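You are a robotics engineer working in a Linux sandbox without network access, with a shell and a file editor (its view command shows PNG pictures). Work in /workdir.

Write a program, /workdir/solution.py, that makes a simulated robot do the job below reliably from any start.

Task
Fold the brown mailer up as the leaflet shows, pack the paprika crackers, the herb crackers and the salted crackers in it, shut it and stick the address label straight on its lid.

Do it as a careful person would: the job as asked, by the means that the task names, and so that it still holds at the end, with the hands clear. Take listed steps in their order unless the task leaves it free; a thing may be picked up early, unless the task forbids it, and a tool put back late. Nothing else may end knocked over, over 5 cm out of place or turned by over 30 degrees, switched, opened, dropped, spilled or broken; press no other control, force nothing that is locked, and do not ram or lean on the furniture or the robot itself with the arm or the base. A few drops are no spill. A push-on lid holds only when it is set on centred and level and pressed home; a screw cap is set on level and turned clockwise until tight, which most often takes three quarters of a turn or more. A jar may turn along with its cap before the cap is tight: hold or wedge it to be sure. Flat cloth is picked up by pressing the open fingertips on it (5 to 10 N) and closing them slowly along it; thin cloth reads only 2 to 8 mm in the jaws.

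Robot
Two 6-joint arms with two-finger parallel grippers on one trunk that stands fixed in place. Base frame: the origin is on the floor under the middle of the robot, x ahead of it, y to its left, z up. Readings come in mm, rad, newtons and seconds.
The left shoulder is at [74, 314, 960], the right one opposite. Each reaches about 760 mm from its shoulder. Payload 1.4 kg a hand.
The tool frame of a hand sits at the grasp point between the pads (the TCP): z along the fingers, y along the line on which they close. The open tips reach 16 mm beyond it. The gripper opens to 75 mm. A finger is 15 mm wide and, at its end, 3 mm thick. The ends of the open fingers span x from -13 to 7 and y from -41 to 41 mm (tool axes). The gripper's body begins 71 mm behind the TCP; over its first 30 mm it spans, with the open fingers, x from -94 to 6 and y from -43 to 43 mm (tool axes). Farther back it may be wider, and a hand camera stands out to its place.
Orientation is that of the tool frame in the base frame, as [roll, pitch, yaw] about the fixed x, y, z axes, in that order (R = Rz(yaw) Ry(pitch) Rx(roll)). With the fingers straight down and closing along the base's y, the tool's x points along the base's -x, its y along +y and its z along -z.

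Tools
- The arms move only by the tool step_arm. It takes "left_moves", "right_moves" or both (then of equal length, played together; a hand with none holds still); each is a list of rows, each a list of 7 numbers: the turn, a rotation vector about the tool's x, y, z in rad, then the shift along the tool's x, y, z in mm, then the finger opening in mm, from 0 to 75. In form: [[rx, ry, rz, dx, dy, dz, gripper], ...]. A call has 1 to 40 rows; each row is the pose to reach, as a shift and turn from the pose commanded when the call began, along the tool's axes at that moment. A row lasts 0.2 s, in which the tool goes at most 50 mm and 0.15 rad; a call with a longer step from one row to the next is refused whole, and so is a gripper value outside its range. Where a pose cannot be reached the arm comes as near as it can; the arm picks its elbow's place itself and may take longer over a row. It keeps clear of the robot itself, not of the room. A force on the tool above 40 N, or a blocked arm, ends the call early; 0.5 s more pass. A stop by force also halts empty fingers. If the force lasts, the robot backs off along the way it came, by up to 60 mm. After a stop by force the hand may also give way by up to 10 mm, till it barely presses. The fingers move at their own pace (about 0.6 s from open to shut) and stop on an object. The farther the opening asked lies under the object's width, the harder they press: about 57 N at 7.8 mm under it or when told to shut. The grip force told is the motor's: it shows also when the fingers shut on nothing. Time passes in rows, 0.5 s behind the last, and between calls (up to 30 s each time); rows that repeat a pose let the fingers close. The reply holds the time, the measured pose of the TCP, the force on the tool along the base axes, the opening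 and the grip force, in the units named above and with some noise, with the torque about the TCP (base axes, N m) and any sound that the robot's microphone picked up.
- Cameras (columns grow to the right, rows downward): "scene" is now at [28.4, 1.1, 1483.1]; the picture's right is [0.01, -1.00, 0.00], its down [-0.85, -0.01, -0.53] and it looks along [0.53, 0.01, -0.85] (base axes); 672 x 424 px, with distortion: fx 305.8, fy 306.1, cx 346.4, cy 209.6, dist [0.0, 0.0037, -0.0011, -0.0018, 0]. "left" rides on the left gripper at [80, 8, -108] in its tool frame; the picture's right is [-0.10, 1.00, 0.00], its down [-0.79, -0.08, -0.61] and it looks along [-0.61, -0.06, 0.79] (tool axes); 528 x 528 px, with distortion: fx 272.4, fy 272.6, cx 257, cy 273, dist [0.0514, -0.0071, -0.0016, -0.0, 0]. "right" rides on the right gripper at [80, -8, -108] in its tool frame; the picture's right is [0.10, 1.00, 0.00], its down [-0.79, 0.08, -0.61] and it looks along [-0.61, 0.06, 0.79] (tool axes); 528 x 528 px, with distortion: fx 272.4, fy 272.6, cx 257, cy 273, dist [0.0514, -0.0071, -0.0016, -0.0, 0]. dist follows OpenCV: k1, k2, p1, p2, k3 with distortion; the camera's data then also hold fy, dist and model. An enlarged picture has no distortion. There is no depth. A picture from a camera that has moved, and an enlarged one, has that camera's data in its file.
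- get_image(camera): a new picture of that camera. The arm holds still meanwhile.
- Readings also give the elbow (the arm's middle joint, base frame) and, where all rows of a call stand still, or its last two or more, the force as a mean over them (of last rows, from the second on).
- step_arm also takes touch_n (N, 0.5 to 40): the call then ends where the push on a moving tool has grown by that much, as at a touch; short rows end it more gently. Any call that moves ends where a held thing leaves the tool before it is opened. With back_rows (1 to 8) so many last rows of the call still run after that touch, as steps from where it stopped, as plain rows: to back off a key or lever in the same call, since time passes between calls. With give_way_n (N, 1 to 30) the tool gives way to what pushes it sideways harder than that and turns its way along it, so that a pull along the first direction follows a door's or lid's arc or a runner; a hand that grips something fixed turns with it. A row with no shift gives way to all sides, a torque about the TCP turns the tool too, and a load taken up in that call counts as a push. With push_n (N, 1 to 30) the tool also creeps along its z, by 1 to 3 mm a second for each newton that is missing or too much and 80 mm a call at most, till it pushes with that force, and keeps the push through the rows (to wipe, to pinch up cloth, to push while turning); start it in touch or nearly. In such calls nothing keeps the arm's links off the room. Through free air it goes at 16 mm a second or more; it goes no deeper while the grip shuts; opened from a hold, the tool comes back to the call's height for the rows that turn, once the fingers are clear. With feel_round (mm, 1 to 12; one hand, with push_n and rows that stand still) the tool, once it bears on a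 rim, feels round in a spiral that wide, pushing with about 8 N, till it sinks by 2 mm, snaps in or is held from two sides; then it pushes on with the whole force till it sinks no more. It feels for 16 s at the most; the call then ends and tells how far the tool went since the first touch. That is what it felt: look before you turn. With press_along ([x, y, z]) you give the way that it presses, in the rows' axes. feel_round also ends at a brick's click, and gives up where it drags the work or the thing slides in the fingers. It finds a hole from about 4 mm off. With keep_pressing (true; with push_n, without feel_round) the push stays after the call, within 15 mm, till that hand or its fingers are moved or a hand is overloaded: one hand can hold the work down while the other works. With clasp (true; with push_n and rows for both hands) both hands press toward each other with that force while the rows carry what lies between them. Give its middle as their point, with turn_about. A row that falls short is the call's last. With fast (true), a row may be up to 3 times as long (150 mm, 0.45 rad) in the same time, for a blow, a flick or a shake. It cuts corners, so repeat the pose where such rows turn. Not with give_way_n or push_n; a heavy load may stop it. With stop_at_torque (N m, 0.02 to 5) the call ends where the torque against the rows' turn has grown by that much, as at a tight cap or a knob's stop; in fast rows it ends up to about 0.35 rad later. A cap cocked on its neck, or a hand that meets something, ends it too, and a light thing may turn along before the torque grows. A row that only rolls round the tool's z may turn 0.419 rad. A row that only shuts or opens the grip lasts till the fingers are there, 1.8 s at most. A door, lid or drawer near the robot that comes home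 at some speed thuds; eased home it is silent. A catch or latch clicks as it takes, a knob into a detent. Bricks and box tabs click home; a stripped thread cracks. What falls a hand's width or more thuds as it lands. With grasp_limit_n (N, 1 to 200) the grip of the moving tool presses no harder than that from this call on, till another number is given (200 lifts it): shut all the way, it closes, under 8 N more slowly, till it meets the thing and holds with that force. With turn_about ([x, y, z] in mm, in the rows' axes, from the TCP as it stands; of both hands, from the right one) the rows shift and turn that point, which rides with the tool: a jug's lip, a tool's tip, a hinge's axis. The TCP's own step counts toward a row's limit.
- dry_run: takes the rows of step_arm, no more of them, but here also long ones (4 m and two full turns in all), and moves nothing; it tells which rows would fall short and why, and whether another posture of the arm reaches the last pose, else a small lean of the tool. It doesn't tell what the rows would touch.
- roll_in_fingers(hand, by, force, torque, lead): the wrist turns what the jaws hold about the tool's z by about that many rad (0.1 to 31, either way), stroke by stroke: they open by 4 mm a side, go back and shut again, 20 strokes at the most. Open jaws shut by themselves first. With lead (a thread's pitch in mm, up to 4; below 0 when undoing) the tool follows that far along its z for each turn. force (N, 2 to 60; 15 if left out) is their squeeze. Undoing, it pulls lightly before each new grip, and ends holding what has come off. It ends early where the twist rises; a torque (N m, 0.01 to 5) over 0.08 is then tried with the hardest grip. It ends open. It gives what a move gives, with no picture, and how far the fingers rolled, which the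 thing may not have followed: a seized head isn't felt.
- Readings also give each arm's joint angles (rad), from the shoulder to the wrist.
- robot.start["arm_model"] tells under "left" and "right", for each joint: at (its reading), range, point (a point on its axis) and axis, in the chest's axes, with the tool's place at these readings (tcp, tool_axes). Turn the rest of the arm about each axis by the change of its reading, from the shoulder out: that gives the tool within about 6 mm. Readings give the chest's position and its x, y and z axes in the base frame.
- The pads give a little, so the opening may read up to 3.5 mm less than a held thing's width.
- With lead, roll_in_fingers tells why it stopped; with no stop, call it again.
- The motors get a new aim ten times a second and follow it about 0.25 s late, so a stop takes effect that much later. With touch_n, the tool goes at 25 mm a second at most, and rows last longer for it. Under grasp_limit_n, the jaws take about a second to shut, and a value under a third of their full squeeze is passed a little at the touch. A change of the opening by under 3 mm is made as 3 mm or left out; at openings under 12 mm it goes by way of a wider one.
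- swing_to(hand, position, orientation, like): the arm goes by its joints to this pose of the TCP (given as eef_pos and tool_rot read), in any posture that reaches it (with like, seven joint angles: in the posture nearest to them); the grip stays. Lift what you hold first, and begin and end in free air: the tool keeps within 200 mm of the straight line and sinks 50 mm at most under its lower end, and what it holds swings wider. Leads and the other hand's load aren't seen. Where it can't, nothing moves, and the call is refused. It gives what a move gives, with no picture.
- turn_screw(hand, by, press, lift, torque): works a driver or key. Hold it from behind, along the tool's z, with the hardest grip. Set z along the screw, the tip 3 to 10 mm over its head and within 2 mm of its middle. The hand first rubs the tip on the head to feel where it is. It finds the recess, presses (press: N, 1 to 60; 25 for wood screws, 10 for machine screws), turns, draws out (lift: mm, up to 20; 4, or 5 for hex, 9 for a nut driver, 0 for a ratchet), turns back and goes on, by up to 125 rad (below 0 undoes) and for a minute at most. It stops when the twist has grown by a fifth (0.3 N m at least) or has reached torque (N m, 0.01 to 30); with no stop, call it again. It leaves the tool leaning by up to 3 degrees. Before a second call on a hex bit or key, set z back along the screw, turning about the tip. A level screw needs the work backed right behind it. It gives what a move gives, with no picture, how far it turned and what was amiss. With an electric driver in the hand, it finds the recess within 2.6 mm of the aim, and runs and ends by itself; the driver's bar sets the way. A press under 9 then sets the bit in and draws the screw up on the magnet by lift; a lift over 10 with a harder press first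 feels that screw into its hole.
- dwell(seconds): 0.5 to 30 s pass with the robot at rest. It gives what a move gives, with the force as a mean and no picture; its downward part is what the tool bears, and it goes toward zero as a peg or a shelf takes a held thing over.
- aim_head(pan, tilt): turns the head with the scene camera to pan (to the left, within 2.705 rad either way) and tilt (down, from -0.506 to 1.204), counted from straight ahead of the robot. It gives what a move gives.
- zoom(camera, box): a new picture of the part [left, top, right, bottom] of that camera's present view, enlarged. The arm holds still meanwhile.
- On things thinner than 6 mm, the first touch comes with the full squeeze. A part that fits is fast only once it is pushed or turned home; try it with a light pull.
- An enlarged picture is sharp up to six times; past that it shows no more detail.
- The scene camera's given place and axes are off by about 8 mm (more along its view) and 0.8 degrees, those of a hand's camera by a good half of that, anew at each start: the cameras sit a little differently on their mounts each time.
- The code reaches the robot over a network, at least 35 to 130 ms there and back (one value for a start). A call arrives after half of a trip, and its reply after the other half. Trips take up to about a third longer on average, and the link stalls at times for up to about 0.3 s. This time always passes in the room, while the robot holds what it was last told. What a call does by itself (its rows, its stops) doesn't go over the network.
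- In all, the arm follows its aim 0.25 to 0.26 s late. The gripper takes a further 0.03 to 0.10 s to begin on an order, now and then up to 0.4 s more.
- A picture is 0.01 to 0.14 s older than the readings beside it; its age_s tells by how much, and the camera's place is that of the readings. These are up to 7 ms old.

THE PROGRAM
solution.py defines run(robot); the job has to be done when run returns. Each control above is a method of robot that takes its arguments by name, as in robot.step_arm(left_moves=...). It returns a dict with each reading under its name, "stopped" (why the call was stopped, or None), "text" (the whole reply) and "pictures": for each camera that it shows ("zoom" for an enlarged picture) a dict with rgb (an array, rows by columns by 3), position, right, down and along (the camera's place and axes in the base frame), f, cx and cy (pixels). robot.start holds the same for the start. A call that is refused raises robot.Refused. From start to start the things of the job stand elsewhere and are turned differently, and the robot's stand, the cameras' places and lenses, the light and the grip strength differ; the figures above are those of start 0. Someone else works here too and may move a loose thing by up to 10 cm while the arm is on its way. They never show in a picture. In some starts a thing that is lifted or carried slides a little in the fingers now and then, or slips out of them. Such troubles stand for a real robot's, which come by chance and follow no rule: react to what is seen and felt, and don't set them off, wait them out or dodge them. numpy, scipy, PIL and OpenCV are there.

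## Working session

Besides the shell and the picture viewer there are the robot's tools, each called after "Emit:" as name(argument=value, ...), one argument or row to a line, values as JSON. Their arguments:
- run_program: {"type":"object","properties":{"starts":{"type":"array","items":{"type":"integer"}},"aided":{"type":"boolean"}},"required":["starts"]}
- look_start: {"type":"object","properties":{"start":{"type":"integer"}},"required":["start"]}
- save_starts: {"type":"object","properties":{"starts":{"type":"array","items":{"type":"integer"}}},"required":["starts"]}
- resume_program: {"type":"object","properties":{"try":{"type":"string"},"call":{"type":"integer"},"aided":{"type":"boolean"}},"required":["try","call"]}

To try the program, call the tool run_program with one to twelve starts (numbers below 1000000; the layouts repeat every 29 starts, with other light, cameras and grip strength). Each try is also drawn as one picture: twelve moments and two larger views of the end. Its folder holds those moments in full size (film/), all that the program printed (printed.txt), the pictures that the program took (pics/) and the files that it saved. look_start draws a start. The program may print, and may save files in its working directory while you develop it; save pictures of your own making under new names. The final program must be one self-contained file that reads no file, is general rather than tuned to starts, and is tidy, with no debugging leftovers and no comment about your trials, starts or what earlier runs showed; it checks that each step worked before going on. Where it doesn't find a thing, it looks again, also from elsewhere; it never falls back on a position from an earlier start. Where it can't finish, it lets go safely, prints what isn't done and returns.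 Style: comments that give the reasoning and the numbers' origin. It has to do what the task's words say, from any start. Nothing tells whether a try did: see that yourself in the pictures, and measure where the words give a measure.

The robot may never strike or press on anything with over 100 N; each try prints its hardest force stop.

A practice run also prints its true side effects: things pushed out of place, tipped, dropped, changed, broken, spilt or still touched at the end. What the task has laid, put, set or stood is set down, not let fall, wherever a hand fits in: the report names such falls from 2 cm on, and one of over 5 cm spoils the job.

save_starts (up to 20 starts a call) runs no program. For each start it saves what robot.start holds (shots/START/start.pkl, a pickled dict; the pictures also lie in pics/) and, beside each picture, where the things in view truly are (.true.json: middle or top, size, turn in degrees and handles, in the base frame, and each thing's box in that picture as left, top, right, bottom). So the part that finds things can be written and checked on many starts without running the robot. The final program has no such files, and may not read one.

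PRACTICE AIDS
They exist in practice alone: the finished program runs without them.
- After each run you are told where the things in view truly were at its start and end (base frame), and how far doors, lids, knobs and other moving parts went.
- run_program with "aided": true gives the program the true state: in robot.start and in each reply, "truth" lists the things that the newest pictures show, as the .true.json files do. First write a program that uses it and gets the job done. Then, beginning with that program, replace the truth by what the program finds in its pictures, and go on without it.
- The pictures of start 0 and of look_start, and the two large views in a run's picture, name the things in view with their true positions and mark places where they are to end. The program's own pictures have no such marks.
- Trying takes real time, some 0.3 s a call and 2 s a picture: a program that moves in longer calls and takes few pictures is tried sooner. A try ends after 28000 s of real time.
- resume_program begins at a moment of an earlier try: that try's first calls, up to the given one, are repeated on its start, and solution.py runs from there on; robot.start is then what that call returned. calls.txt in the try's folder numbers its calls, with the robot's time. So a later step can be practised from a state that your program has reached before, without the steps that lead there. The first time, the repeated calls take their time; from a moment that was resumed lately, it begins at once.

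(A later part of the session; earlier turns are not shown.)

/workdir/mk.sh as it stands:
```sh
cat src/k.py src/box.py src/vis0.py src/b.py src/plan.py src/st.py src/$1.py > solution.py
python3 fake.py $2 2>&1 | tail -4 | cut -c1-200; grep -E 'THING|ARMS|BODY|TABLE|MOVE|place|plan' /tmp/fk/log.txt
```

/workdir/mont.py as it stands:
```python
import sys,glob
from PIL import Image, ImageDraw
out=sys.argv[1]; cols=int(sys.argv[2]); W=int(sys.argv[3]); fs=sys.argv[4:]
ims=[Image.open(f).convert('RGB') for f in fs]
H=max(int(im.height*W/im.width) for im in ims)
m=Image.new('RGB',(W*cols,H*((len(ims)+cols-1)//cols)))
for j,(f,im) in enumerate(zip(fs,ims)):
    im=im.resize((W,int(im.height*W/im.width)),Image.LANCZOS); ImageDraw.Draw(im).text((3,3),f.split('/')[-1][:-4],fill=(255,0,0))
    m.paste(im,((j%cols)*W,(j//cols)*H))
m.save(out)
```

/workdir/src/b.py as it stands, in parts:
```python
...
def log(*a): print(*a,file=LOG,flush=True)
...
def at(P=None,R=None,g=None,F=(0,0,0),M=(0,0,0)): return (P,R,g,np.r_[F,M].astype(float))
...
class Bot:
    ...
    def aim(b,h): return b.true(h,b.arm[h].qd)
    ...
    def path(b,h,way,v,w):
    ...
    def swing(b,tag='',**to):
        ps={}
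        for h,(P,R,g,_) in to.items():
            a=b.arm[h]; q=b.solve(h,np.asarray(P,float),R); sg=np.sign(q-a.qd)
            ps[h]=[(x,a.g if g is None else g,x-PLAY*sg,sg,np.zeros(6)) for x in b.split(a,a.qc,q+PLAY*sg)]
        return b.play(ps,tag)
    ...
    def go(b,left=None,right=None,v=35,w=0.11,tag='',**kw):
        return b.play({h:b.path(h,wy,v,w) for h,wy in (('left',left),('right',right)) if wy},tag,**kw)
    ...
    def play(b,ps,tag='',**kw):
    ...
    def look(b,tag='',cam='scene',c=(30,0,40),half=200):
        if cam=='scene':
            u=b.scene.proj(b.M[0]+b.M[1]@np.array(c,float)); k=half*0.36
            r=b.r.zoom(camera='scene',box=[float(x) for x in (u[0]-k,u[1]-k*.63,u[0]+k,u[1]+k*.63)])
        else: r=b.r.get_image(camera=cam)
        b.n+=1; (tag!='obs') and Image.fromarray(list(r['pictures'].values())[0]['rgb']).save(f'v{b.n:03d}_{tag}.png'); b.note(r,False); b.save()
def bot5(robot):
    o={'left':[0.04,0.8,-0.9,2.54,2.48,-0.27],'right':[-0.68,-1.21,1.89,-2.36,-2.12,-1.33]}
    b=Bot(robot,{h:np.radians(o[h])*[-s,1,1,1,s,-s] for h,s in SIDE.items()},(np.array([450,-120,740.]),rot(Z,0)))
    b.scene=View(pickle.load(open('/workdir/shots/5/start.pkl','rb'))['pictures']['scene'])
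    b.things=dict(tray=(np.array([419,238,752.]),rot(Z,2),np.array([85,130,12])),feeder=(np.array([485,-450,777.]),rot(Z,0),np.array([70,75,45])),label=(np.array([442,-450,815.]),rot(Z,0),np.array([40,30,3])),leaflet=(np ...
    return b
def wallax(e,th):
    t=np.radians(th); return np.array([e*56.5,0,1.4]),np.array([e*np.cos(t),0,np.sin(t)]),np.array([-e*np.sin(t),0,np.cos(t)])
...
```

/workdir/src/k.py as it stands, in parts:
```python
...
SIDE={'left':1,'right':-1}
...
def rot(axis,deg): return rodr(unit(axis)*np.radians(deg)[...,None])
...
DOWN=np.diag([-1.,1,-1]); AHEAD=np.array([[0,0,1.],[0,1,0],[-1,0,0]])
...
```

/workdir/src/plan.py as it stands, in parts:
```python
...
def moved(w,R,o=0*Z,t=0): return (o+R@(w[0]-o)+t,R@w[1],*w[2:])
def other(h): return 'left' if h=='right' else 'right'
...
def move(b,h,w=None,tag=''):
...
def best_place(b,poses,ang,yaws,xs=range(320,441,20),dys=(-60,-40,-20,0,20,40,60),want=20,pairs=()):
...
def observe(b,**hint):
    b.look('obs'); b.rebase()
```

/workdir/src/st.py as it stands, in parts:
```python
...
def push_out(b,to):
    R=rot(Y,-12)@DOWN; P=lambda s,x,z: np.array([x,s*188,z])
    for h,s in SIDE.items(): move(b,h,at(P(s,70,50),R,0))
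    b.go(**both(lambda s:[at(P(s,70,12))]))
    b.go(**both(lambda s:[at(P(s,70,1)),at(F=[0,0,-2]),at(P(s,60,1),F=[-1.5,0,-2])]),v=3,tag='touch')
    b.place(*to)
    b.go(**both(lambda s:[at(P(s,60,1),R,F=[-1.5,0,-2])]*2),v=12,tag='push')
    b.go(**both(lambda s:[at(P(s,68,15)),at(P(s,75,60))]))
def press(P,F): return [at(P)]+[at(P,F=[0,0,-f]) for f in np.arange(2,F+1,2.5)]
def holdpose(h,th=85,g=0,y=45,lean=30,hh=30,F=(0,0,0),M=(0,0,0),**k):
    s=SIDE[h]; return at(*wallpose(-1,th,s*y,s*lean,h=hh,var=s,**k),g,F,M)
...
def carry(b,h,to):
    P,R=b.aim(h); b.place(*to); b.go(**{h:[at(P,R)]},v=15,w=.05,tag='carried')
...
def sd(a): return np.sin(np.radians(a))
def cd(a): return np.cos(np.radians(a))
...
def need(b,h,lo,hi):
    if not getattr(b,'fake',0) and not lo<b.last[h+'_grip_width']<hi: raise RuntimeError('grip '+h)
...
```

```bash
cd /workdir; cat src/vis0.py src/e21.py src/e22.py src/e24.py src/e25.py src/e28.py; cat fake.py; cat s11.py; cat sh.sh lg.sh
```

```text
def mirror(pts): return [(x,-y) for x,y in pts]
HALF=[(-103.5,0),(-104.9,5.2),(-108.6,9),(-114,10.5),(-114,95.5),(-112,96),(-110.3,123.4),(-96.3,147.7),(-62.8,147.7),(-59.3,144.5),
      (-58,144.5),(-58,157.3),(-53.5,157.3),(-50.8,219.6),(-40.5,219.6),(-38.5,222.5),(-20,222.5),(-18,219.6),(18,219.6),(20,222.5),(38.5,222.5),(40.5,219.6),
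      (50.8,219.6),(53.5,157.3),(58,157.3),(58,144.5),(59.3,144.5),(62.8,147.7),(96.3,147.7),(110.3,123.4),(112,96),(117,96),(119.5,99),(123.5,105),(131.3,113.3),(147.8,126.4),(163.5,136.1),(200.3,136.1),(217.2,87.7),
      (223.7,87.7),(223.7,82.2),(254.5,82.2),(262.5,80.6),(269.3,76),(273.9,69.2),(275.5,61),(275.5,0)]
OUTLINE=np.array(HALF+mirror(HALF[-2:0:-1]))
def samples(poly,step):
    P=[];N=[]
    for a,b in zip(poly,np.roll(poly,-1,0)):
        L=np.linalg.norm(b-a)
        if L<7: continue
        n=max(1,int((L-4)/step)); d=(b-a)/L
        for k in range(n): P.append(a+d*(2+(L-4)*(k+.5)/n)); N.append([-d[1],d[0]])
    return np.array(P),np.array(N)
class View:
    def __init__(s,pic):
        s.rgb=pic['rgb']; s.P=np.array(pic['position'],float)
        s.R=Rotation.from_matrix(np.stack([pic['right'],pic['down'],pic['along']],1)).as_matrix()
        s.f=np.array([pic['f'],pic.get('fy',pic['f'])]); s.c=np.array([pic['cx'],pic['cy']]); s.dist=pic.get('dist')
    def px(s,d):
        z=np.maximum(d[...,2],1e-3); x=d[...,0]/z; y=d[...,1]/z
        if s.dist is not None:
            k1,k2,p1,p2,k3=s.dist; r2=np.minimum(x*x+y*y,3); g=1+k1*r2+k2*r2*r2+k3*r2**3
            x,y=x*g+2*p1*x*y+p2*(r2+2*x*x), y*g+p1*(r2+2*y*y)+2*p2*x*y
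        return np.stack([x,y],-1)*s.f+s.c
    def proj(s,X,P=None,R=None):
        return s.px((X-(s.P if P is None else P))@(s.R if R is None else R))
def bil(im,uv):
    sh=uv.shape[:-1]; u=uv.reshape(sh[0],-1,2).astype(np.float32)
    o=cv2.remap(im,u[...,0],u[...,1],cv2.INTER_LINEAR,borderMode=cv2.BORDER_CONSTANT,borderValue=np.nan)
    return o.reshape(sh+im.shape[2:])
def run(robot):
    b=bot5(robot); b.resume('060_start5',115)
    b.go(left=[at(F=[0,0,0])]); move(b,'right'); carry(b,'left',(378,-15,0)); observe(b)
    lift_flap(b,'right'); b.go(left=[holdpose('left',85)]); carry(b,'left',(350,-62,-5)); let_go(b,'left'); move(b,'left'); observe(b)
    take_lid(b,'right'); observe(b); twist_over(b,'left'); seat(b,'left')
    anchor(b,'left'); let_go(b,'right',80,60); move(b,'right'); carry(b,'left',(370,0,0)); bear(b,'left'); observe(b)
    roll2(b,'right'); seat(b,'right'); move(b,'right'); observe(b); log(b.ang)
def label(robot):
    b=bot5(robot); b.place(450,-120,0); h='right'; move(b,h); move(b,'left'); b.note(b.r.get_image(camera='scene')); b.n+=1
    c,Rc=find(b,'address'); Rc=Rc@rot(Z,90); R=Rc@rot(Y,30)@frame(X,Z); P=c+Rc@[-25,0,0]; del b.things['label']; b.things['feeder']=(np.array([492,-450,777.]),rot(Z,0),np.array([60,60,37]))
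    def see(tag,c):
        b.look(tag,c=c,half=90); log('  ',[(t['centre'],t['yaw'],t['tilt'],t['foot_top_z']) for t in b.truth if 'label' in t['name']])
    see('a',c); move(b,h,at(P-50*R[:,2],R,30)); b.go(right=[at(P)],v=10,tag='in'); see('in',c); b.look('in',cam=h)
    b.go(right=[at(g=0)]*4,tag='grip'); see('grip',c); b.look('grip',cam=h)
    b.go(right=[at(P+[-3,0,12]),at(P+[-5,0,30])],v=5,tag='peel'); see('peel',c); b.look('peel',cam=h)
    b.go(right=[at(P+[-5,0,90])],v=15,tag='up'); see('up',c+[0,0,70]); b.look('up',cam=h)
    R=rot(Y,30)@frame(X,Z); Q=np.array([-5,-20,3.]); move(b,h,at(Q+[5,0,70],R)); b.look('over',cam=h); see('over',Q+[25,0,40])
    b.go(right=[at(Q+[8,0,36])],v=8,tag='36'); see('36',Q+[25,0,0])
    b.go(right=[at(Q+[4,0,20]),at(Q+[1,0,6])],v=4,tag='6'); see('6',Q+[25,0,0]); b.look('6',cam=h)
    RL=rot(X,-50)@rot(Y,-5)@rot(Z,-90)@DOWN; T=Q+[46,14,0]
    move(b,'left',at(T+[0,20,50],RL,0)); b.go(left=[at(T+10*Z)],v=15); b.go(left=press(T,10),v=3,tag='press'); b.look('press',cam=h)
    b.go(right=[at(g=8)]*3,tag='open'); b.look('open',cam=h); b.go(right=[at(Q+[-10,0,8])],v=4,tag='-10'); b.look('m10',cam=h); b.go(right=[at(Q+[-35,0,12])],v=5,tag='-35'); b.look('m35',cam=h)
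    b.go(left=[at(T),at(T+[0,20,60])],v=10); b.look('end',cam=h); move(b,'left'); move(b,h); see('end',Q+[25,0,0])
def run(robot):
    if robot.start['time']<100 and not os.environ.get('A'): return label(robot)
    b=bot5(robot); b.resume('063_start5',182); P=lambda z: np.array([-5,-94,z])
    b.go(right=[at(P(14))]*3,left=[at(F=[0,0,-5])],v=3,tag='rest'); b.go(right=[at(g=14)]*2+[at(g=36)]*2+[at(P(85))],tag='open'); top(b,'right'); move(b,'right')
    b.go(left=[at(F=[0,0,0])]); carry(b,'left',(372,-55,-3)); b.go(left=[at(g=36)]*3+[sidepose(1,90,36)]); b.ang.update(fw=88,bw=88,low=90,row=90,lwt=90,rwt=90,liw=90,riw=90,lfe=90,lbe=90,rfe=90,rbe=90); move(b,'left'); observe(b)
    for name,y in (('salted',0),('herb',-49),('paprika',49)): pack(b,name,y)
    move(b,'left'); observe(b); b.look('packed',half=130); b.go(left=[at(g=20)],grasp_limit_n=200)
    take_lid(b,'right'); observe(b)
    sweep(b,'left','tf',(260,25),170,36,near=(0,10,45)); sweep(b,'left','llw',(178,121),105,35,top=165)
    take_wall(b,'left',y=30,lean=25,hh=36); let_go(b,'right',80,60); bear(b,'left'); move(b,'right'); observe(b)
    sweep(b,'right','rlw',(178,-121),105,35,top=170); let_go(b,'left',70); move(b,'left'); observe(b); b.look('wings',half=150)
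    shut(b,'right',var=1); move(b,'right'); observe(b); log(b.ang)
import os
def run(robot):
    b=bot5(robot); b.resume('068_start5',250); b.ang.update(tf=37,l=0,llw=60,rlw=170)
    D=lambda h,y,g=36,f=0,l=0,**k: on(h,'l',{'l':l},50,y,74,g,off=g/2-8.5 if g>17 else 0,F=[0,-SIDE[h]*f,0],**k)
    w=D('right',64,0); b.go(right=[at(w[0]+[0,-10,0],w[1],0,[0,0,-6])]*3,left=[D('left',140,36)],v=15,tag='back'); observe(b)
    b.go(left=[D('left',140),D('left',112,f=1),D('left',85,f=3.5),D('left',60,f=3)],v=12,tag='die')
    b.go(left=[D('left',60,18,f=1)]*2+[D('left',60,0)]*3,tag='squeeze'); b.ang.update(llw=170); b.look('squeeze',half=150); need(b,'left',3.5,20)
    b.place(400,-10,0); b.go(left=[D('left',60,0)],right=[D('right',60,0)],v=15); observe(b)
    tuck(b,'right',D,var=1,lean=15); move(b,'left'); move(b,'right'); observe(b); log(b.ang)
def run(robot):
    b=bot5(robot); b.resume('067_start5',243); b.ang.update(tf=37,l=0,llw=0,rlw=0)
    move(b,'left',on('left','llw',{},52,110,72,g=30,back=55))
    W=lambda h,t,**k: on(h,h[0]+'lw',{h[0]+'lw':t},52,110,72,**k); B=lambda f: {h:f(h) for h in SIDE}
    b.go(**B(lambda h:[W(h,0,g=30)]+[W(h,0)]*3),v=15,tag='grip')
    b.go(**B(lambda h:[W(h,t,F=[0,0,-1.5]) for t in np.linspace(0,93,8)[1:]]),w=.13,tag='twist')
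    b.go(right=[W('right',t,F=[0,0,-1.5]) for t in (78,63,48,63,78,93)*2],w=.13,tag='cycle')
    b.go(**B(lambda h:[W(h,t) for t in (80,65)]+[W(h,65,g=36)]*4),w=.13,tag='back'); b.look('a'); log(b.ang['llw'],b.ang['rlw'])
    b.go(**B(lambda h:[W(h,65)]*3+[W(h,t,F=[0,0,-1.5]) for t in (80,93)]),w=.13,tag='twist')
    b.r.dwell(seconds=8); b.n+=1
    b.go(**B(lambda h:[W(h,t) for t in (80,72)]+[W(h,72,g=36)]*4),w=.13,tag='back'); b.look('b'); log(b.ang['llw'],b.ang['rlw'])
def run(robot):
    b=bot5(robot); b.resume('072_start5',274); h='right'; o='left'
    P,R=b.aim(h); b.go(right=[at(P-60*R[:,2],R,60)],left=[at(F=[0,0,-4])],v=15,tag='back'); move(b,h)
    w=moved(at(*b.aim(o)),rot(Y,35),np.array([56.5,0,59.4])); P,R=w[:2]
    b.go(left=[w]); b.go(left=[at(P-12*X,g=36)]*3+[at(P-12*X-90*R[:,2])],v=15,tag='out'); b.ang.update(l=27,tf=55,llw=103); move(b,o); observe(b); log(b.ang)
    knee(b,h); move(b,h); move(b,o); b.look('end',half=150); log(b.ang)
import sys,os,pickle,numpy as np,runpy
os.makedirs('/tmp/fk',exist_ok=True); os.chdir('/tmp/fk')
g=runpy.run_path('/workdir/solution.py'); G=g['run'].__globals__
import json,glob
TR=[t for t in json.load(open(glob.glob('/workdir/shots/5/pics/*scene*.true.json')[0]))['things'] if 'mailer' not in t['name']]
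class Fake:
    Refused=Exception
    def __init__(s): s.start=pickle.load(open('/workdir/shots/%s/start.pkl'%(sys.argv[1] if len(sys.argv)>1 else 5),'rb'))
    def __getattr__(s,k): return lambda **kw: dict(s.start,text='',stopped=None,truth=TR,pictures=dict(s.start['pictures'],zoom=s.start['pictures']['scene']))
B=G['Bot']; B.fake=1; q0=B.q
B.q=lambda s,h: s.arm[h].qd if hasattr(s.arm[h],'qd') else q0(s,h)
B.look=lambda s,*a,**k: None
g['run'](Fake()); print('plan ok')
exec(open('s9.py').read().split('if __name__')[0])
s=open('src/b.py').read(); exec(s[s.index('def wallax'):])
XS=np.arange(330,471,20.); YS=np.arange(-120,121,40.); O=np.array([[(x,y,740) for y in YS] for x in XS])
def pitched(PR,p):
    o=wallax(1,0)[0]; R=rot(Y,p); return o+R@(PR[0]-o),R@PR[1]
for yaw in (0,20,35):
  ms=[]
  for var in (1,-1):
    for lean in (25,35,45):
      ps=[(-1,*pitched(wallpose(-1,th,-40,-lean,h=30,var=var),p),3,dict(bw=66,fw=th),('fw',) if p==0 else tuple(k for k in PANELS if k!='base')) for p,th in ((40,0),(20,40),(0,85),(0,115),(0,138))]
      ms.append(scan(f'yaw{yaw} var{var} lean{lean}',ps,yaw))
  show(ms)
d=$(ls -dt runs/* | head -1); echo $d; cat $d/log.txt | cut -c1-260; tail -3 $d/printed.txt; python3 mont.py pics/a.png ${1:-4} ${2:-480} $d/v*.png; date
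for d in $(ls -dt runs/* | head -${1:-1} | sort); do echo $d; grep -v ^route $d/log.txt | cut -c1-220; tail -3 $d/printed.txt | cut -c1-200; done; date
```

View /workdir/start0/pics/000_scene.png

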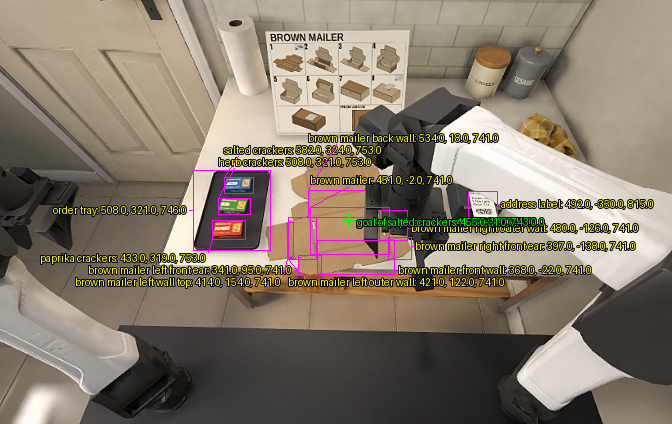

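```bash
cd /workdir; cat s9.py | head -30; cat runs/040_start5/log.txt | cut -c1-200; cat runs/033_start5/log.txt | cut -c1-200; cat src/e11.py src/e12.py
```

```text
exec(open('src/k.py').read()); exec(open('src/box.py').read())
A0=dict(fw=90,bw=90,**{n+k:90 for n in 'lr' for k in ('ow','wt','iw','fe','be')})
def grasp(ang,name,p,d,var):
    R,t=fold(ang)[name]; return R@[*p,0]+t,frame(-R@[*d,0],var*R[:,2])
XS=np.arange(330,471,20.); YS=np.arange(-120,121,30.)
O=np.array([[(x,y,740) for y in YS] for x in XS])
def scan(title,poses,yaw=0):
    sl=np.full(O.shape[:2],9.); bg=sl*99; Rz=rot(Z,yaw); cl=[]
    for s,P,R,g,ang,skip in poses:
        q,k=ik(s,O+Rz@P,Rz@R); B,r=body(s,q,g); sl=np.minimum(sl,k); bg=np.minimum(bg,boxgap(B,r,[0,0,500],[162,400,360]).min(-1))
        cl.append('%d'%min(handgap(P,R,g,cloud(ang,skip)),(B[4,4,:-9,2]-r[:-9]).min()-740))
    print(title,'clear',*cl)
    return [''.join('B' if b<22 and k>.08 else '.' if k<.03 else '+' if k<.1 else str(min(9,int(k*10))) for k,b in zip(a[::-1],c[::-1])) for a,c in zip(sl,bg)][::-1]
def show(ms):
    for r in zip(XS[::-1],*ms): print('%d'%r[0],*r[1:],sep='   ')
sd=lambda a:np.sin(np.radians(a)); cd=lambda a:np.cos(np.radians(a))
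if __name__=='__main__':
  ms=[]
  for var in (1,-1):
    for eps in (-15,0,15,30):
      ms.append(scan(f'F var{var} eps{eps}',[(1,*grasp({**A0,'tf':t},'tf',(253,60),(sd(eps),cd(eps)),var),3,{**A0,'tf':t},('tf',)) for t in (0,30,60,90,120,140)]))
  show(ms); ms=[]
  for var in (1,-1):
    for lam in (50,65,75,85):
      ms.append(scan(f'W1 var{var} lam{lam}',[(1,*grasp({**A0,'llw':t,'tf':72},'llw',(114.5+55,86+24),(cd(lam),sd(lam)),var),3,{**A0,'llw':t,'tf':72},('llw',)) for t in (0,30,60,80,90,100)]))
  show(ms); ms=[]
  for var in (1,-1):
    for lam in (50,65,75,85):
      ms.append(scan(f'W2 var{var} lam{lam}',[(1,*grasp({**A0,'l':t},'l',(114.5+72,58),(cd(lam),sd(lam)),var),8,{**A0,'llw':175,'tf':72,'l':t},('llw','l')) for t in (0,20,40,55,65)]))
  show(ms)
4 touch t=10 l err [ 1.7 -2.5 -1.1] [-0.4 -0.5 -0. ] F [ 3 -2  2] M [-1 -3 -1] g 0.0
4 touch t=10 r err [ 4.3 -1.8  0.4] [-0.2 -1.   0.2] F [1 1 2] M [ 7 -9  0] g 0.0
        box [0 0 1] yaw 0 tilt 0
5 push t=12 l err [ 3.   1.2 -1.2] [ 0.3 -0.9  0.1] F [ 3 -1  1] M [ 0 -4  1] g 0.0
5 push t=12 r err [ 1.3 -0.4 -0.4] [-0.1 -0.3  0.2] F [2 1 1] M [-2 -4  0] g 0.0
        box [6 2 2] yaw -1 tilt 0
7 rebase [ 377. -118.  740.] -1.0
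11 hold t=25 l err [-3.5  2.5 -2.2] [ 0.8  0.5 -0.2] F [ 0  2 17] M [ -3 -22   5] g 59.5
        box [2 0 1] yaw -1 tilt 0
12 press t=27 r err [4.1 0.3 3.4] [ 0.1 -0.9 -0.1] F [-4 -2 -1] M [2 4 8] g 75.0
        box [3 0 1] yaw 0 tilt 0
13 lift t=31 r err [30.   5.5 18. ] [ 1.2 -6.8 -0.6] F [0 0 0] M [-1 -5 -1] g 74.6
        box [10 -3  1] yaw 3 tilt 0 fw=2 lbe=1 low=1
14 crease t=34 r err [14.  -2.3  2.6] [-0.7 -3.  -0.4] F [-2  0  0] M [ 2 -3 -4] g 74.6
        box [10 -3  1] yaw 3 tilt 0 fw=2 lbe=1 low=1
15 back t=35 r err [ 0.6 -1.2  0.2] [ 0.1  0.1 -0.1] F [1 0 0] M [1 2 2] g 74.6
        box [10 -3  1] yaw 3 tilt 0 fw=2 lbe=1 low=1
16 shut t=38 r err [-4.6 -1.3 -2.5] [-0.5  0.7 -0. ] F [0 0 0] M [ 2 -3 -1] g 0.0
        box [10 -3  1] yaw 3 tilt 0 fw=2 lbe=1 low=1
place [ 380. -138.   15.] ik0=77 ik1=35 gap3=18 gap4=85 gap5=45
18 carried t=43 r err [-0.9 -0.4 -0.8] [-0.1  0.1  0.2] F [0 0 1] M [-1  2  1] g 0.0
        box [10 16  1] yaw 3 tilt 0 fw=2 lbe=1
19 rebase [ 386. -120.  740.] 3.0
20 roll t=44 r err [-1.5 -0.6 -1.5] [-0.2  0.1  0. ] F [ 0  0 -1] M [ 0 -2 -4] g 0.0
        box [0 0 1] yaw 3 tilt 0 fw=2 lbe=1
        box [2 0 6] yaw 11 tilt 4 bw=4 fw=80 lbe=1 lfe=-1 llw=1 low=1
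43 take wall t=71 r err [-3.2 -0.2 -3.3] [-0.1  0.9  0.2] F [-1  0  1] M [ 4 -3 -5] g 2.1
        box [-4  1  5] yaw 11 tilt 3 bw=4 fw=77 lfe=-1 low=1 rfe=-5
44 moved t=72 r err [-1.3  1.3 -1.6] [0.2 0.7 0.1] F [-2  1  0] M [ 2  2 -5] g 2.1
        box [-3  3  6] yaw 20 tilt 5 fw=76 lbe=1 lfe=-1 low=1 rfe=-5
45 roll t=73 r err [-3.  -1.6 -1.4] [-0.7  0.6  0.2] F [ 0  1 -1] M [-10   1  -3] g 2.1
        box [-7 -7 54] yaw 21 tilt 16 fw=65 lbe=1 lfe=-1 rfe=-5 row=2 rwt=1
48 fork t=79 l err [7.3 2.5 2.4] [-0.3 -0.6  0.8] F [ 4  2 -1] M [ 2  2 10] g 40.0
        box [ -7 -11  54] yaw 20 tilt 16 bw=5 fw=65 lbe=1 rfe=-5 row=2 rwt=1
50 shut t=81 l err [5.3 2.4 2.3] [-0.  -0.2  0.8] F [1 1 1] M [-2 -3 17] g 2.0
        box [ -8 -13  57] yaw 19 tilt 15 bw=6 fw=69 lbe=6 rfe=-5 row=1 rwt=1
51 down t=83 l err [ 1.  -1.4 15.6] [-1.   2.9  0.5] F [1 1 3] M [26 35 12] g 2.1
51 down t=83 r err [-12.   -6.   -6.3] [-1.2  3.2 -1.6] F [-2 -2 -1] M [  9  -3 -12] g 2.1
        box [-13  -9   8] yaw 18 tilt 5 bw=36 fw=87 lbe=7 llw=-2 low=2 rfe=-5 row=1 rwt=1
52 drop wall t=86 r err [-0.4 -0.2  0.8] [-0.5  0.4 -0.2] F [ 0  1 -1] M [-3  1 -6] g 30.2
        box [-11 -10   6] yaw 19 tilt 4 bw=36 fw=80 l=-1 lbe=5 llw=-3 low=1 rfe=-5 row=1
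plan 103.28301585870922 [[  5.   5.   5.   5.   0.   0.  -5.  -5.  -5.  -5. -10. -10.]
 [  0.   0.   0.   0.   8.   8.   0.   0.   0.   0.   0.   0.]]
55 crank75 t=91 l err [-0.1 -4.9 13.5] [-1.3  1.  -0.1] F [2 1 3] M [ 43  29 -12] g 2.1
        box [ -6 -13   2] yaw 20 tilt 0 bw=72 fw=80 l=-1 lbe=5 lfe=-1 llw=-3 low=1
56 crank105 t=92 l err [ 2.1 -9.6 13.2] [-2.6 -1.  -0.8] F [0 0 3] M [ 8 22 -4] g 2.1
        box [ -4 -13   2] yaw 14 tilt 0 bw=105 fw=80 l=-1 lfe=-1 llw=-7 low=1
57 crank135 t=94 l err [-3.5 -8.3  9.1] [-2.1 -0.6 -1.8] F [0 0 2] M [-12  15   8] g 2.1
        box [  5 -16   1] yaw 17 tilt 0 bw=135 fw=80 l=-1 lbe=-3 lfe=-1 llw=-10
58 crank152 t=96 l err [ -0.1 -15.2  27.7] [-5.5 -1.4 -1.6] F [-1  2  7] M [  5  56 -15] g 2.2
        box [ 10 -24  14] yaw 16 tilt 13 bw=139 fw=80 lbe=-5 lfe=-1 llw=-10 low=2
60 back t=99 l err [ 5.2 -6.3 10.6] [-1.7 -1.4 -0.4] F [-2  1  1] M [-25  -2   1] g 2.0
        box [  5 -17   2] yaw 21 tilt 0 bw=81 fw=79 l=-1 lbe=1 lfe=-1
61 off t=102 l err [ 0.6 -4.1  4.3] [-0.6 -0.4 -0.1] F [ 1 -1  0] M [-2  1  1] g 26.0
        box [  5 -17   1] yaw 21 tilt 0 l=-1 lbe=1 lfe=-1
def run(robot):
    b=bot5(robot); b.edge=280; b.resume('034_start5',91)
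    lift_flap(b,'left','right',lambda **k: holdpose('right',85,hh=30,**k))
    drop_wall(b,'right',85,hh=30); b.swing(right=at([-60,-230,170],DOWN,0))
    take_wall(b,'left',hh=30,y=30,lean=20); b.place(385,-110,0); b.go(left=[holdpose('left',85,hh=30,y=30,lean=20),holdpose('left',85,hh=30,y=30,lean=20,F=[0,0,-3])])
    ang=dict(fw=85,bw=65,lbe=80,lfe=80,low=50)
    ear(b,'right',1,ang); ang['rbe']=80
    ear(b,'right',-1,ang)
    drop_wall(b,'left',85,hh=30,y=30,lean=20); b.swing(left=at([-40,230,170],DOWN,0)); b.look('ready'); b.rebase()
    bars(b,'right'); b.rebase()
    roll_over(b,'left')
def run(robot):
    b=bot5(robot); b.edge=280; b.resume('033_start5',62); b.place(435,-134,21)
    RL=rot(X,-35)@rot(Z,-90)@DOWN; H=np.array([0,185,3.])
    R=rot(Y,-35)@DOWN
    def w(th,off=5,F=0):
        o,r,n=wallax(-1,th); return at(o+48*r-off*n-30*Y,R,0,F*n)
    b.swing(left=at(H+Z*70,RL,0),right=at(w(70,15)[0]+Z*80,R,0))
    b.go(left=[at(H+Z*12)],right=[w(70,15)])
    b.go(left=[at(H)]+[at(H,F=[0,0,-f]) for f in (2,4,6,9,12)],v=3,tag='hold')
    for top,F in ((150,2),(165,3),(178,5),(178,12)):
        b.go(right=[w(t,F=F*(t-80)/(top-80)) for t in np.linspace(80,top,8)],v=12,tag='top%d'%top)
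        if F>10: b.look('top'); b.note(robot.dwell(seconds=8)); b.n+=1
        b.go(right=[w(t) for t in np.linspace(top,70,8)],v=12,tag='back')
    b.note(robot.dwell(seconds=20)); b.n+=1
    b.look('end')
```

```bash
cd /workdir; cat > src/e29.py <<'E'
def lidarc(s,th,r,y,lean,f=0,off=7):
    o,u,n=wallax(1,th); return at(o+r*u+s*y*Y-off*n,rot(X,-s*48)@rot(Y,lean)@DOWN,0,f*n)
def raise_back(b,h):
    o=other(h); s=SIDE[h]; px=b.edge-b.M[0][0]; L=px+98; R=rot(Y,22)@rot(X,s*15)@rot(Z,s*90)@DOWN
    S=lambda a,up=0: at([px-L*cd(a),-s*30,2.8-L*sd(a)+up],R,0,[0,0,-1.2*(a>0)])
    U=lambda y,z: at([172,s*y,z],rot(X,-s*48)@rot(Y,-20)@DOWN,0)
    move(b,h,U(185,40)); move(b,o,S(0,40)); b.go(**{o:[S(0,8)]},v=15); b.go(**{o:[S(0),S(12),S(23)],h:[U(175,16)]},v=5,tag='seesaw'); b.look('seesaw',half=260)
    b.go(**{h:[U(108,14),U(100,30)]},v=20,tag='under'); b.look('under',half=260)
    H=np.array([8,-s*40,3.]); RH=rot(X,s*28)@rot(Z,s*90)@DOWN
    b.go(**{o:[S(10),S(0,10),at(H+[-30,0,45],RH),at(H+20*Z)]},v=20,tag='over'); b.look('over',half=260)
    b.go(**{o:press(H,14)},v=5,tag='hold')
    b.go(**{h:[lidarc(s,th,118,100,th/4-22,1.6) for th in (20,35,50,65,85)]},v=20,tag='85'); b.look('85',half=260)
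    b.go(**{h:[lidarc(s,th,r,y,-8) for th,r,y in ((65,118,100),(45,125,100),(33,140,90))]},v=25,tag='back')
    H2=np.array([-5,-s*185,3.]); R2=rot(X,s*25)@rot(Z,s*90)@DOWN
    b.go(**{o:[at(H),at(H+20*Z),at(H2+20*Z,R2,64),at(H2+8*Z)]},tag='shift'); b.go(**{o:press(H2,15)},v=4,tag='hold')
    b.go(**{h:[lidarc(s,th,145,60,l,f) for th,l,f in ((50,-5,.3),(70,3,.8),(90,8,1.4),(110,5,1.4),(125,0,1.4),(139,0,1.4))]},v=22,tag='top'); b.look('top',half=260)
    b.go(**{h:[lidarc(s,th,145,y,l) for th,y,l in ((120,60,0),(100,70,5),(80,90,0),(62,120,0),(55,165,0))]},tag='back'); b.go(**{o:[at(H2),at(H2+40*Z,g=0)]},v=20,tag='off')
    if getattr(b,'fake',0): b.ang['bw']=64
def raise_front(b,h,y=60,lean=42,top=134):
    o=other(h); s=SIDE[h]; t0=b.ang['bw']; R=rot(Y,-15)@rot(X,s*20)@rot(Z,s*90)@DOWN; hinge=wallax(1,0)[0]
    def P(th,off=4,f=0): c,u,n=wallax(1,th); return at(c+88*u+off*n-s*30*Y,R,0,[0,0,-f])
    move(b,h); move(b,o,P(t0,30)); b.go(**{o:[P(th,4) for th in np.linspace(t0,8,5)]},v=15); b.go(**{o:[P(0,2,2),P(0,2,4)]},v=4,tag='tipped'); b.look('tipped',half=260)
    W=lambda p,th,**k: moved(holdpose(h,th,y=y,lean=lean,**k),rot(Y,p),hinge); p=t0-5
    b.play({h:b.path(h,[at(*b.aim(h),56)],35,.1)}); b.swing(**{h:W(p,0,g=56,back=70)}); b.go(**{h:[W(p,0,g=56)]},v=20); b.look('fork',half=260); b.go(**{h:[W(p,0)]*4},tag='grip'); need(b,h,1.5,4)
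    b.go(**{o:[P(0,2),P(0,40),at(P(0,90)[0]-s*130*Y)]},v=25); move(b,o)
    b.go(**{h:[W(p*k,80-(80-p)*k-p*k,M=[0,.2*(k<.8),0]) for k in (.85,.7,.5,.25,0)]},v=20,tag='lower'); b.look('lower',half=260)
    H=lambda th,**k: holdpose(h,th,y=y,lean=lean,**k)
    carry(b,h,best_place(b,[(h,H(th)) for th in (80,110,top)],dict(fw=80,bw=t0),range(-40,41,5)))
    b.go(**{h:[H(th,F=[0,0,-2.5],M=[0,.2,0]) for th in np.linspace(90,top,5)]},tag='crank'); b.look('crank',half=260)
    b.go(**{h:[H(th) for th in np.linspace(top,80,5)[1:]]},tag='back'); b.go(**{h:[H(76,g=30)]*3},tag='open'); b.look('end',half=260)
def run(robot):
    b=bot5(robot); push_out(b,(325,-125,0)); observe(b)
    raise_back(b,'left'); observe(b); raise_front(b,'left'); log(b.ang)
E
bash mk.sh e29; cat /tmp/fk/log.txt | cut -c1-200
```

```text
plan ok
MOVE right  gap 8
place [ 340. -145.    0.]
4 touch L e0,0,0 F0,0,1 g75.0 R e0,0,0 F0,0,0 g75.0 | NEAR l:liw 0@8 NEAR r:riw 0@8
5 push L e0,0,0 F0,0,1 g75.0 R e0,0,0 F0,0,0 g75.0 | NEAR l:liw 0@10 NEAR r:riw 0@10
10 seesaw L e0,0,0 F0,0,1 g75.0 R e0,0,0 F0,0,0 g75.0 | NEAR r:fw -2@5
11 under L e0,0,0 F0,0,1 g75.0 |
12 over R e0,0,0 F0,0,0 g75.0 | NEAR r:fw -1@0
13 hold R e0,0,0 F0,0,0 g75.0 | NEAR r:base 2@3
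14 85 L e0,0,0 F0,0,1 g75.0 |
15 back L e0,0,0 F0,0,1 g75.0 |
16 shift R e0,0,0 F0,0,0 g75.0 | NEAR r:base 2@0
17 hold R e0,0,0 F0,0,0 g75.0 | NEAR r:riw 4@1
18 top L e0,0,0 F0,0,1 g75.0 |
19 back L e0,0,0 F0,0,1 g75.0 |
20 off R e0,0,0 F0,0,0 g75.0 | NEAR r:riw 4@0
23  R e0,0,0 F0,0,0 g75.0 | NEAR r:l -11@6 NEAR r:tf -8@9 NEAR r:rlw -7@9
24 tipped R e0,0,0 F0,0,0 g75.0 | NEAR r:l -16@2 NEAR r:tf -8@0 NEAR r:rlw -6@0
28 grip L e0,0,0 F0,0,1 g75.0 |
29  R e0,0,0 F0,0,0 g75.0 | NEAR r:l -16@0 NEAR r:tf -12@5 NEAR r:rlw -11@4
MOVE right  gap 8
31 lower L e0,0,0 F0,0,1 g75.0 |
place [ 340. -145.    0.]
32 carried L e0,0,0 F0,0,1 g75.0 |
33 crank L e0,0,0 F0,0,1 g75.0 |
34 back L e0,0,0 F0,0,1 g75.0 |
35 open L e0,0,0 F0,0,1 g75.0 |
{'bw': 64}
```

Emit:
run_program(
  starts=[5],
  aided=true,
)

```text
start 5: the program crashed; ended at 61 s after 33 calls; force stops 0; side effects: mailer lid is still touched; picture: runs/075_start5/film.png
truly, at the start (base frame, mm): brown mailer middle [450.0, -120.0, 741.0], turned -90.0 degrees; paprika crackers middle [415.0, 313.0, 753.0], turned -174.0 degrees; brown mailer inside top [454.0, -120.0, 743.0], turned -90.0 degrees; herb crackers middle [419.0, 238.0, 753.0], turned 179.0 degrees; salted crackers middle [422.0, 163.0, 753.0], turned -175.0 degrees; address label middle [442.0, -450.0, 815.0], turned -90.0 degrees; brown mailer right front ear middle [366.0, -240.0, 741.0], turned to -0.0 degrees (shut 90.0, open 0.0); brown mailer front wall middle [365.0, -120.0, 741.0], turned to 0.0 degrees (shut 90.0, open 0.0); brown mailer right outer wall middle [450.0, -248.0, 741.0], turned to -0.0 degrees (shut 90.0, open 0.0); brown mailer right wall top middle [450.0, -280.0, 741.0], turned to 0.0 degrees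 (shut 90.0, open 0.0); brown mailer right inner wall middle [450.0, -312.0, 741.0], turned to 0.0 degrees (shut 90.0, open 0.0); brown mailer left front ear middle [366.0, 0.0, 741.0], turned to -0.0 degrees (shut 90.0, open 0.0); brown mailer right back ear middle [534.0, -240.0, 741.0], turned to 0.0 degrees (shut 90.0, open 0.0); brown mailer back wall middle [536.0, -120.0, 741.0], turned to -0.0 degrees (shut 90.0, open 0.0); brown mailer left outer wall middle [450.0, 8.0, 741.0], turned to -0.0 degrees (shut 90.0, open 0.0); brown mailer left wall top middle [450.0, 40.0, 741.0], turned to 0.0 degrees (shut 90.0, open 0.0)
truly, at the end (base frame, mm): brown mailer middle [299.0, -137.0, 742.0], turned -100.0 degrees; paprika crackers middle [415.0, 313.0, 753.0], turned -175.0 degrees; brown mailer inside top [303.0, -138.0, 743.0], turned -100.0 degrees; herb crackers middle [419.0, 238.0, 753.0], turned 178.0 degrees; salted crackers middle [422.0, 163.0, 753.0], turned -176.0 degrees; address label middle [442.0, -450.0, 815.0], turned -90.0 degrees; brown mailer lid middle [466.0, -167.0, 741.0], turned to 0.1 degrees (shut 90.0, open 0.0); brown mailer back wall middle [383.0, -152.0, 742.0], turned to -0.1 degrees (shut 90.0, open 0.0); brown mailer right lid wing middle [448.0, -273.0, 742.0], turned to 0.1 degrees (shut 90.0, open 0.0); brown mailer right back ear middle [361.0, -270.0, 742.0], turned to 0.1 degrees (shut 90.0, open 0.0); brown mailer tuck flap middle [545.0, -181.0, 741.0], turned to -0.0 degrees (shut 90.0, open 0.0); brown mailer left lid wing middle [485.0, -60.0, 742.0], turned to 1.2 degrees (shut 90.0, open 0.0); brown mailer right outer wall middle [277.0, -263.0, 742.0], turned to 0.0 degrees (shut 90.0, open 0.0); brown mailer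 left back ear middle [402.0, -34.0, 742.0], turned to 0.3 degrees (shut 90.0, open 0.0); brown mailer right wall top middle [271.0, -295.0, 742.0], turned to -0.2 degrees (shut 90.0, open 0.0); brown mailer right inner wall middle [266.0, -326.0, 741.0], turned to 0.2 degrees (shut 90.0, open 0.0)
truly, parts that move: brown mailer right front ear turns from 90 (shut) to 0 (open) degrees: -0 at the start, -0 to -0 on the way, 0 at the end; brown mailer front wall turns from 90 (shut) to 0 (open) degrees: 0 at the start, -1.8 to 0 on the way, -1.4 at the end; brown mailer right outer wall turns from 90 (shut) to 0 (open) degrees: -0 at the start, -0.1 to -0 on the way, 0 at the end; brown mailer right wall top turns from 90 (shut) to 0 (open) degrees: 0 at the start, -0.6 to 0 on the way, -0.2 at the end; brown mailer right inner wall turns from 90 (shut) to 0 (open) degrees: 0 at the start, 0 to 0.8 on the way, 0.2 at the end; brown mailer left front ear turns from 90 (shut) to 0 (open) degrees: -0 at the start, -0 to -0 on the way, 0 at the end; brown mailer right back ear turns from 90 (shut) to 0 (open) degrees: 0 at the start, 0 to 0.1 on the way, 0.1 at the end; brown mailer back wall turns from 90 (shut) to 0 (open) degrees: -0 at the start, -0.7 to -0 on the way, -0.1 at the end
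Traceback (most recent call last):
  File "solution.py", line 620, in run
    raise_back(b,'left'); observe(b); raise_front(b,'left'); log(b.ang)
                                      ~~~~~~~~~~~^^^^^^^^^^
  File "solution.py", line 611, in raise_front
    b.play({h:b.path(h,[at(*b.aim(h),56)],35,.1)}); b.swing(**{h:W(p,0,g=56,back=70)}); b.go(**{h:[W(p,0,g=56)]},v=20); b.look('fork',half=260); b.go(**{h:[W(p,0)]*4},tag='grip'); need(b,h,1.5,4)
                                                    ~~~~~~~^^^^^^^^^^^^^^^^^^^^^^^^^^^
  File "solution.py", line 167, in swing
    a=b.arm[h]; q=b.solve(h,np.asarray(P,float),R); sg=np.sign(q-a.qd)
                  ~~~~~~~^^^^^^^^^^^^^^^^^^^^^^^^^
  File "solution.py", line 147, in solve
    if sl<0.01: raise RuntimeError(f'unreachable {h} {P} {np.degrees(q)}')
                ^^^^^^^^^^^^^^^^^^^^^^^^^^^^^^^^^^^^^^^^^^^^^^^^^^^^^^^^^^
RuntimeError: unreachable left [-137.7  106.8  -15.9] [ -97.3  103.3   39.2 -147.8   45.    97.2]
```

```bash
cd /workdir; bash sh.sh 4 480
```

```text
runs/075_start5
4 touch L e2,-3,-1 F4,-2,2 g0.0 R e6,-2,1 F3,0,2 g0.0 |
5 push L e5,2,-1 F3,0,1 g0.0 R e-3,1,-1 F3,1,0 g0.0 | box=5,6,1,-2,0
7 rebase [ 328. -119.] -2.0
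11 seesaw L e-1,0,-1 F-1,1,1 g0.0 R e-1,-2,-2 F0,-1,0 g0.0 | box=-6,0,19,-2,25
13 under L e-2,0,-5 F0,-1,-1 g0.0 |
15 over R e1,0,-1 F-1,0,0 g0.0 | box=-30,-20,2,-11,0
17 hold R e-3,-2,1 F-1,-2,20 g0.0 |
18 85 L e-9,0,-1 F2,-1,0 g0.0 |
20 back L e0,2,3 F-2,1,1 g0.0 |
21 shift R e-1,-2,-2 F1,1,0 g63.7 |
22 hold R e-2,-3,0 F2,0,19 g63.4 |
23 top L e-9,5,-7 F0,0,0 g0.0 |
25 back L e2,2,0 F0,0,0 g0.0 |
26 off R e1,-1,0 F1,0,-1 g0.0 |
27 rebase [ 299. -137.] -10.0
31 tipped R e-6,-4,0 F-2,0,10 g0.0 |
    if sl<0.01: raise RuntimeError(f'unreachable {h} {P} {np.degrees(q)}')
                ^^^^^^^^^^^^^^^^^^^^^^^^^^^^^^^^^^^^^^^^^^^^^^^^^^^^^^^^^^
RuntimeError: unreachable left [-137.7  106.8  -15.9] [ -97.3  103.3   39.2 -147.8   45.    97.2]
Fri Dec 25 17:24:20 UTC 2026
```

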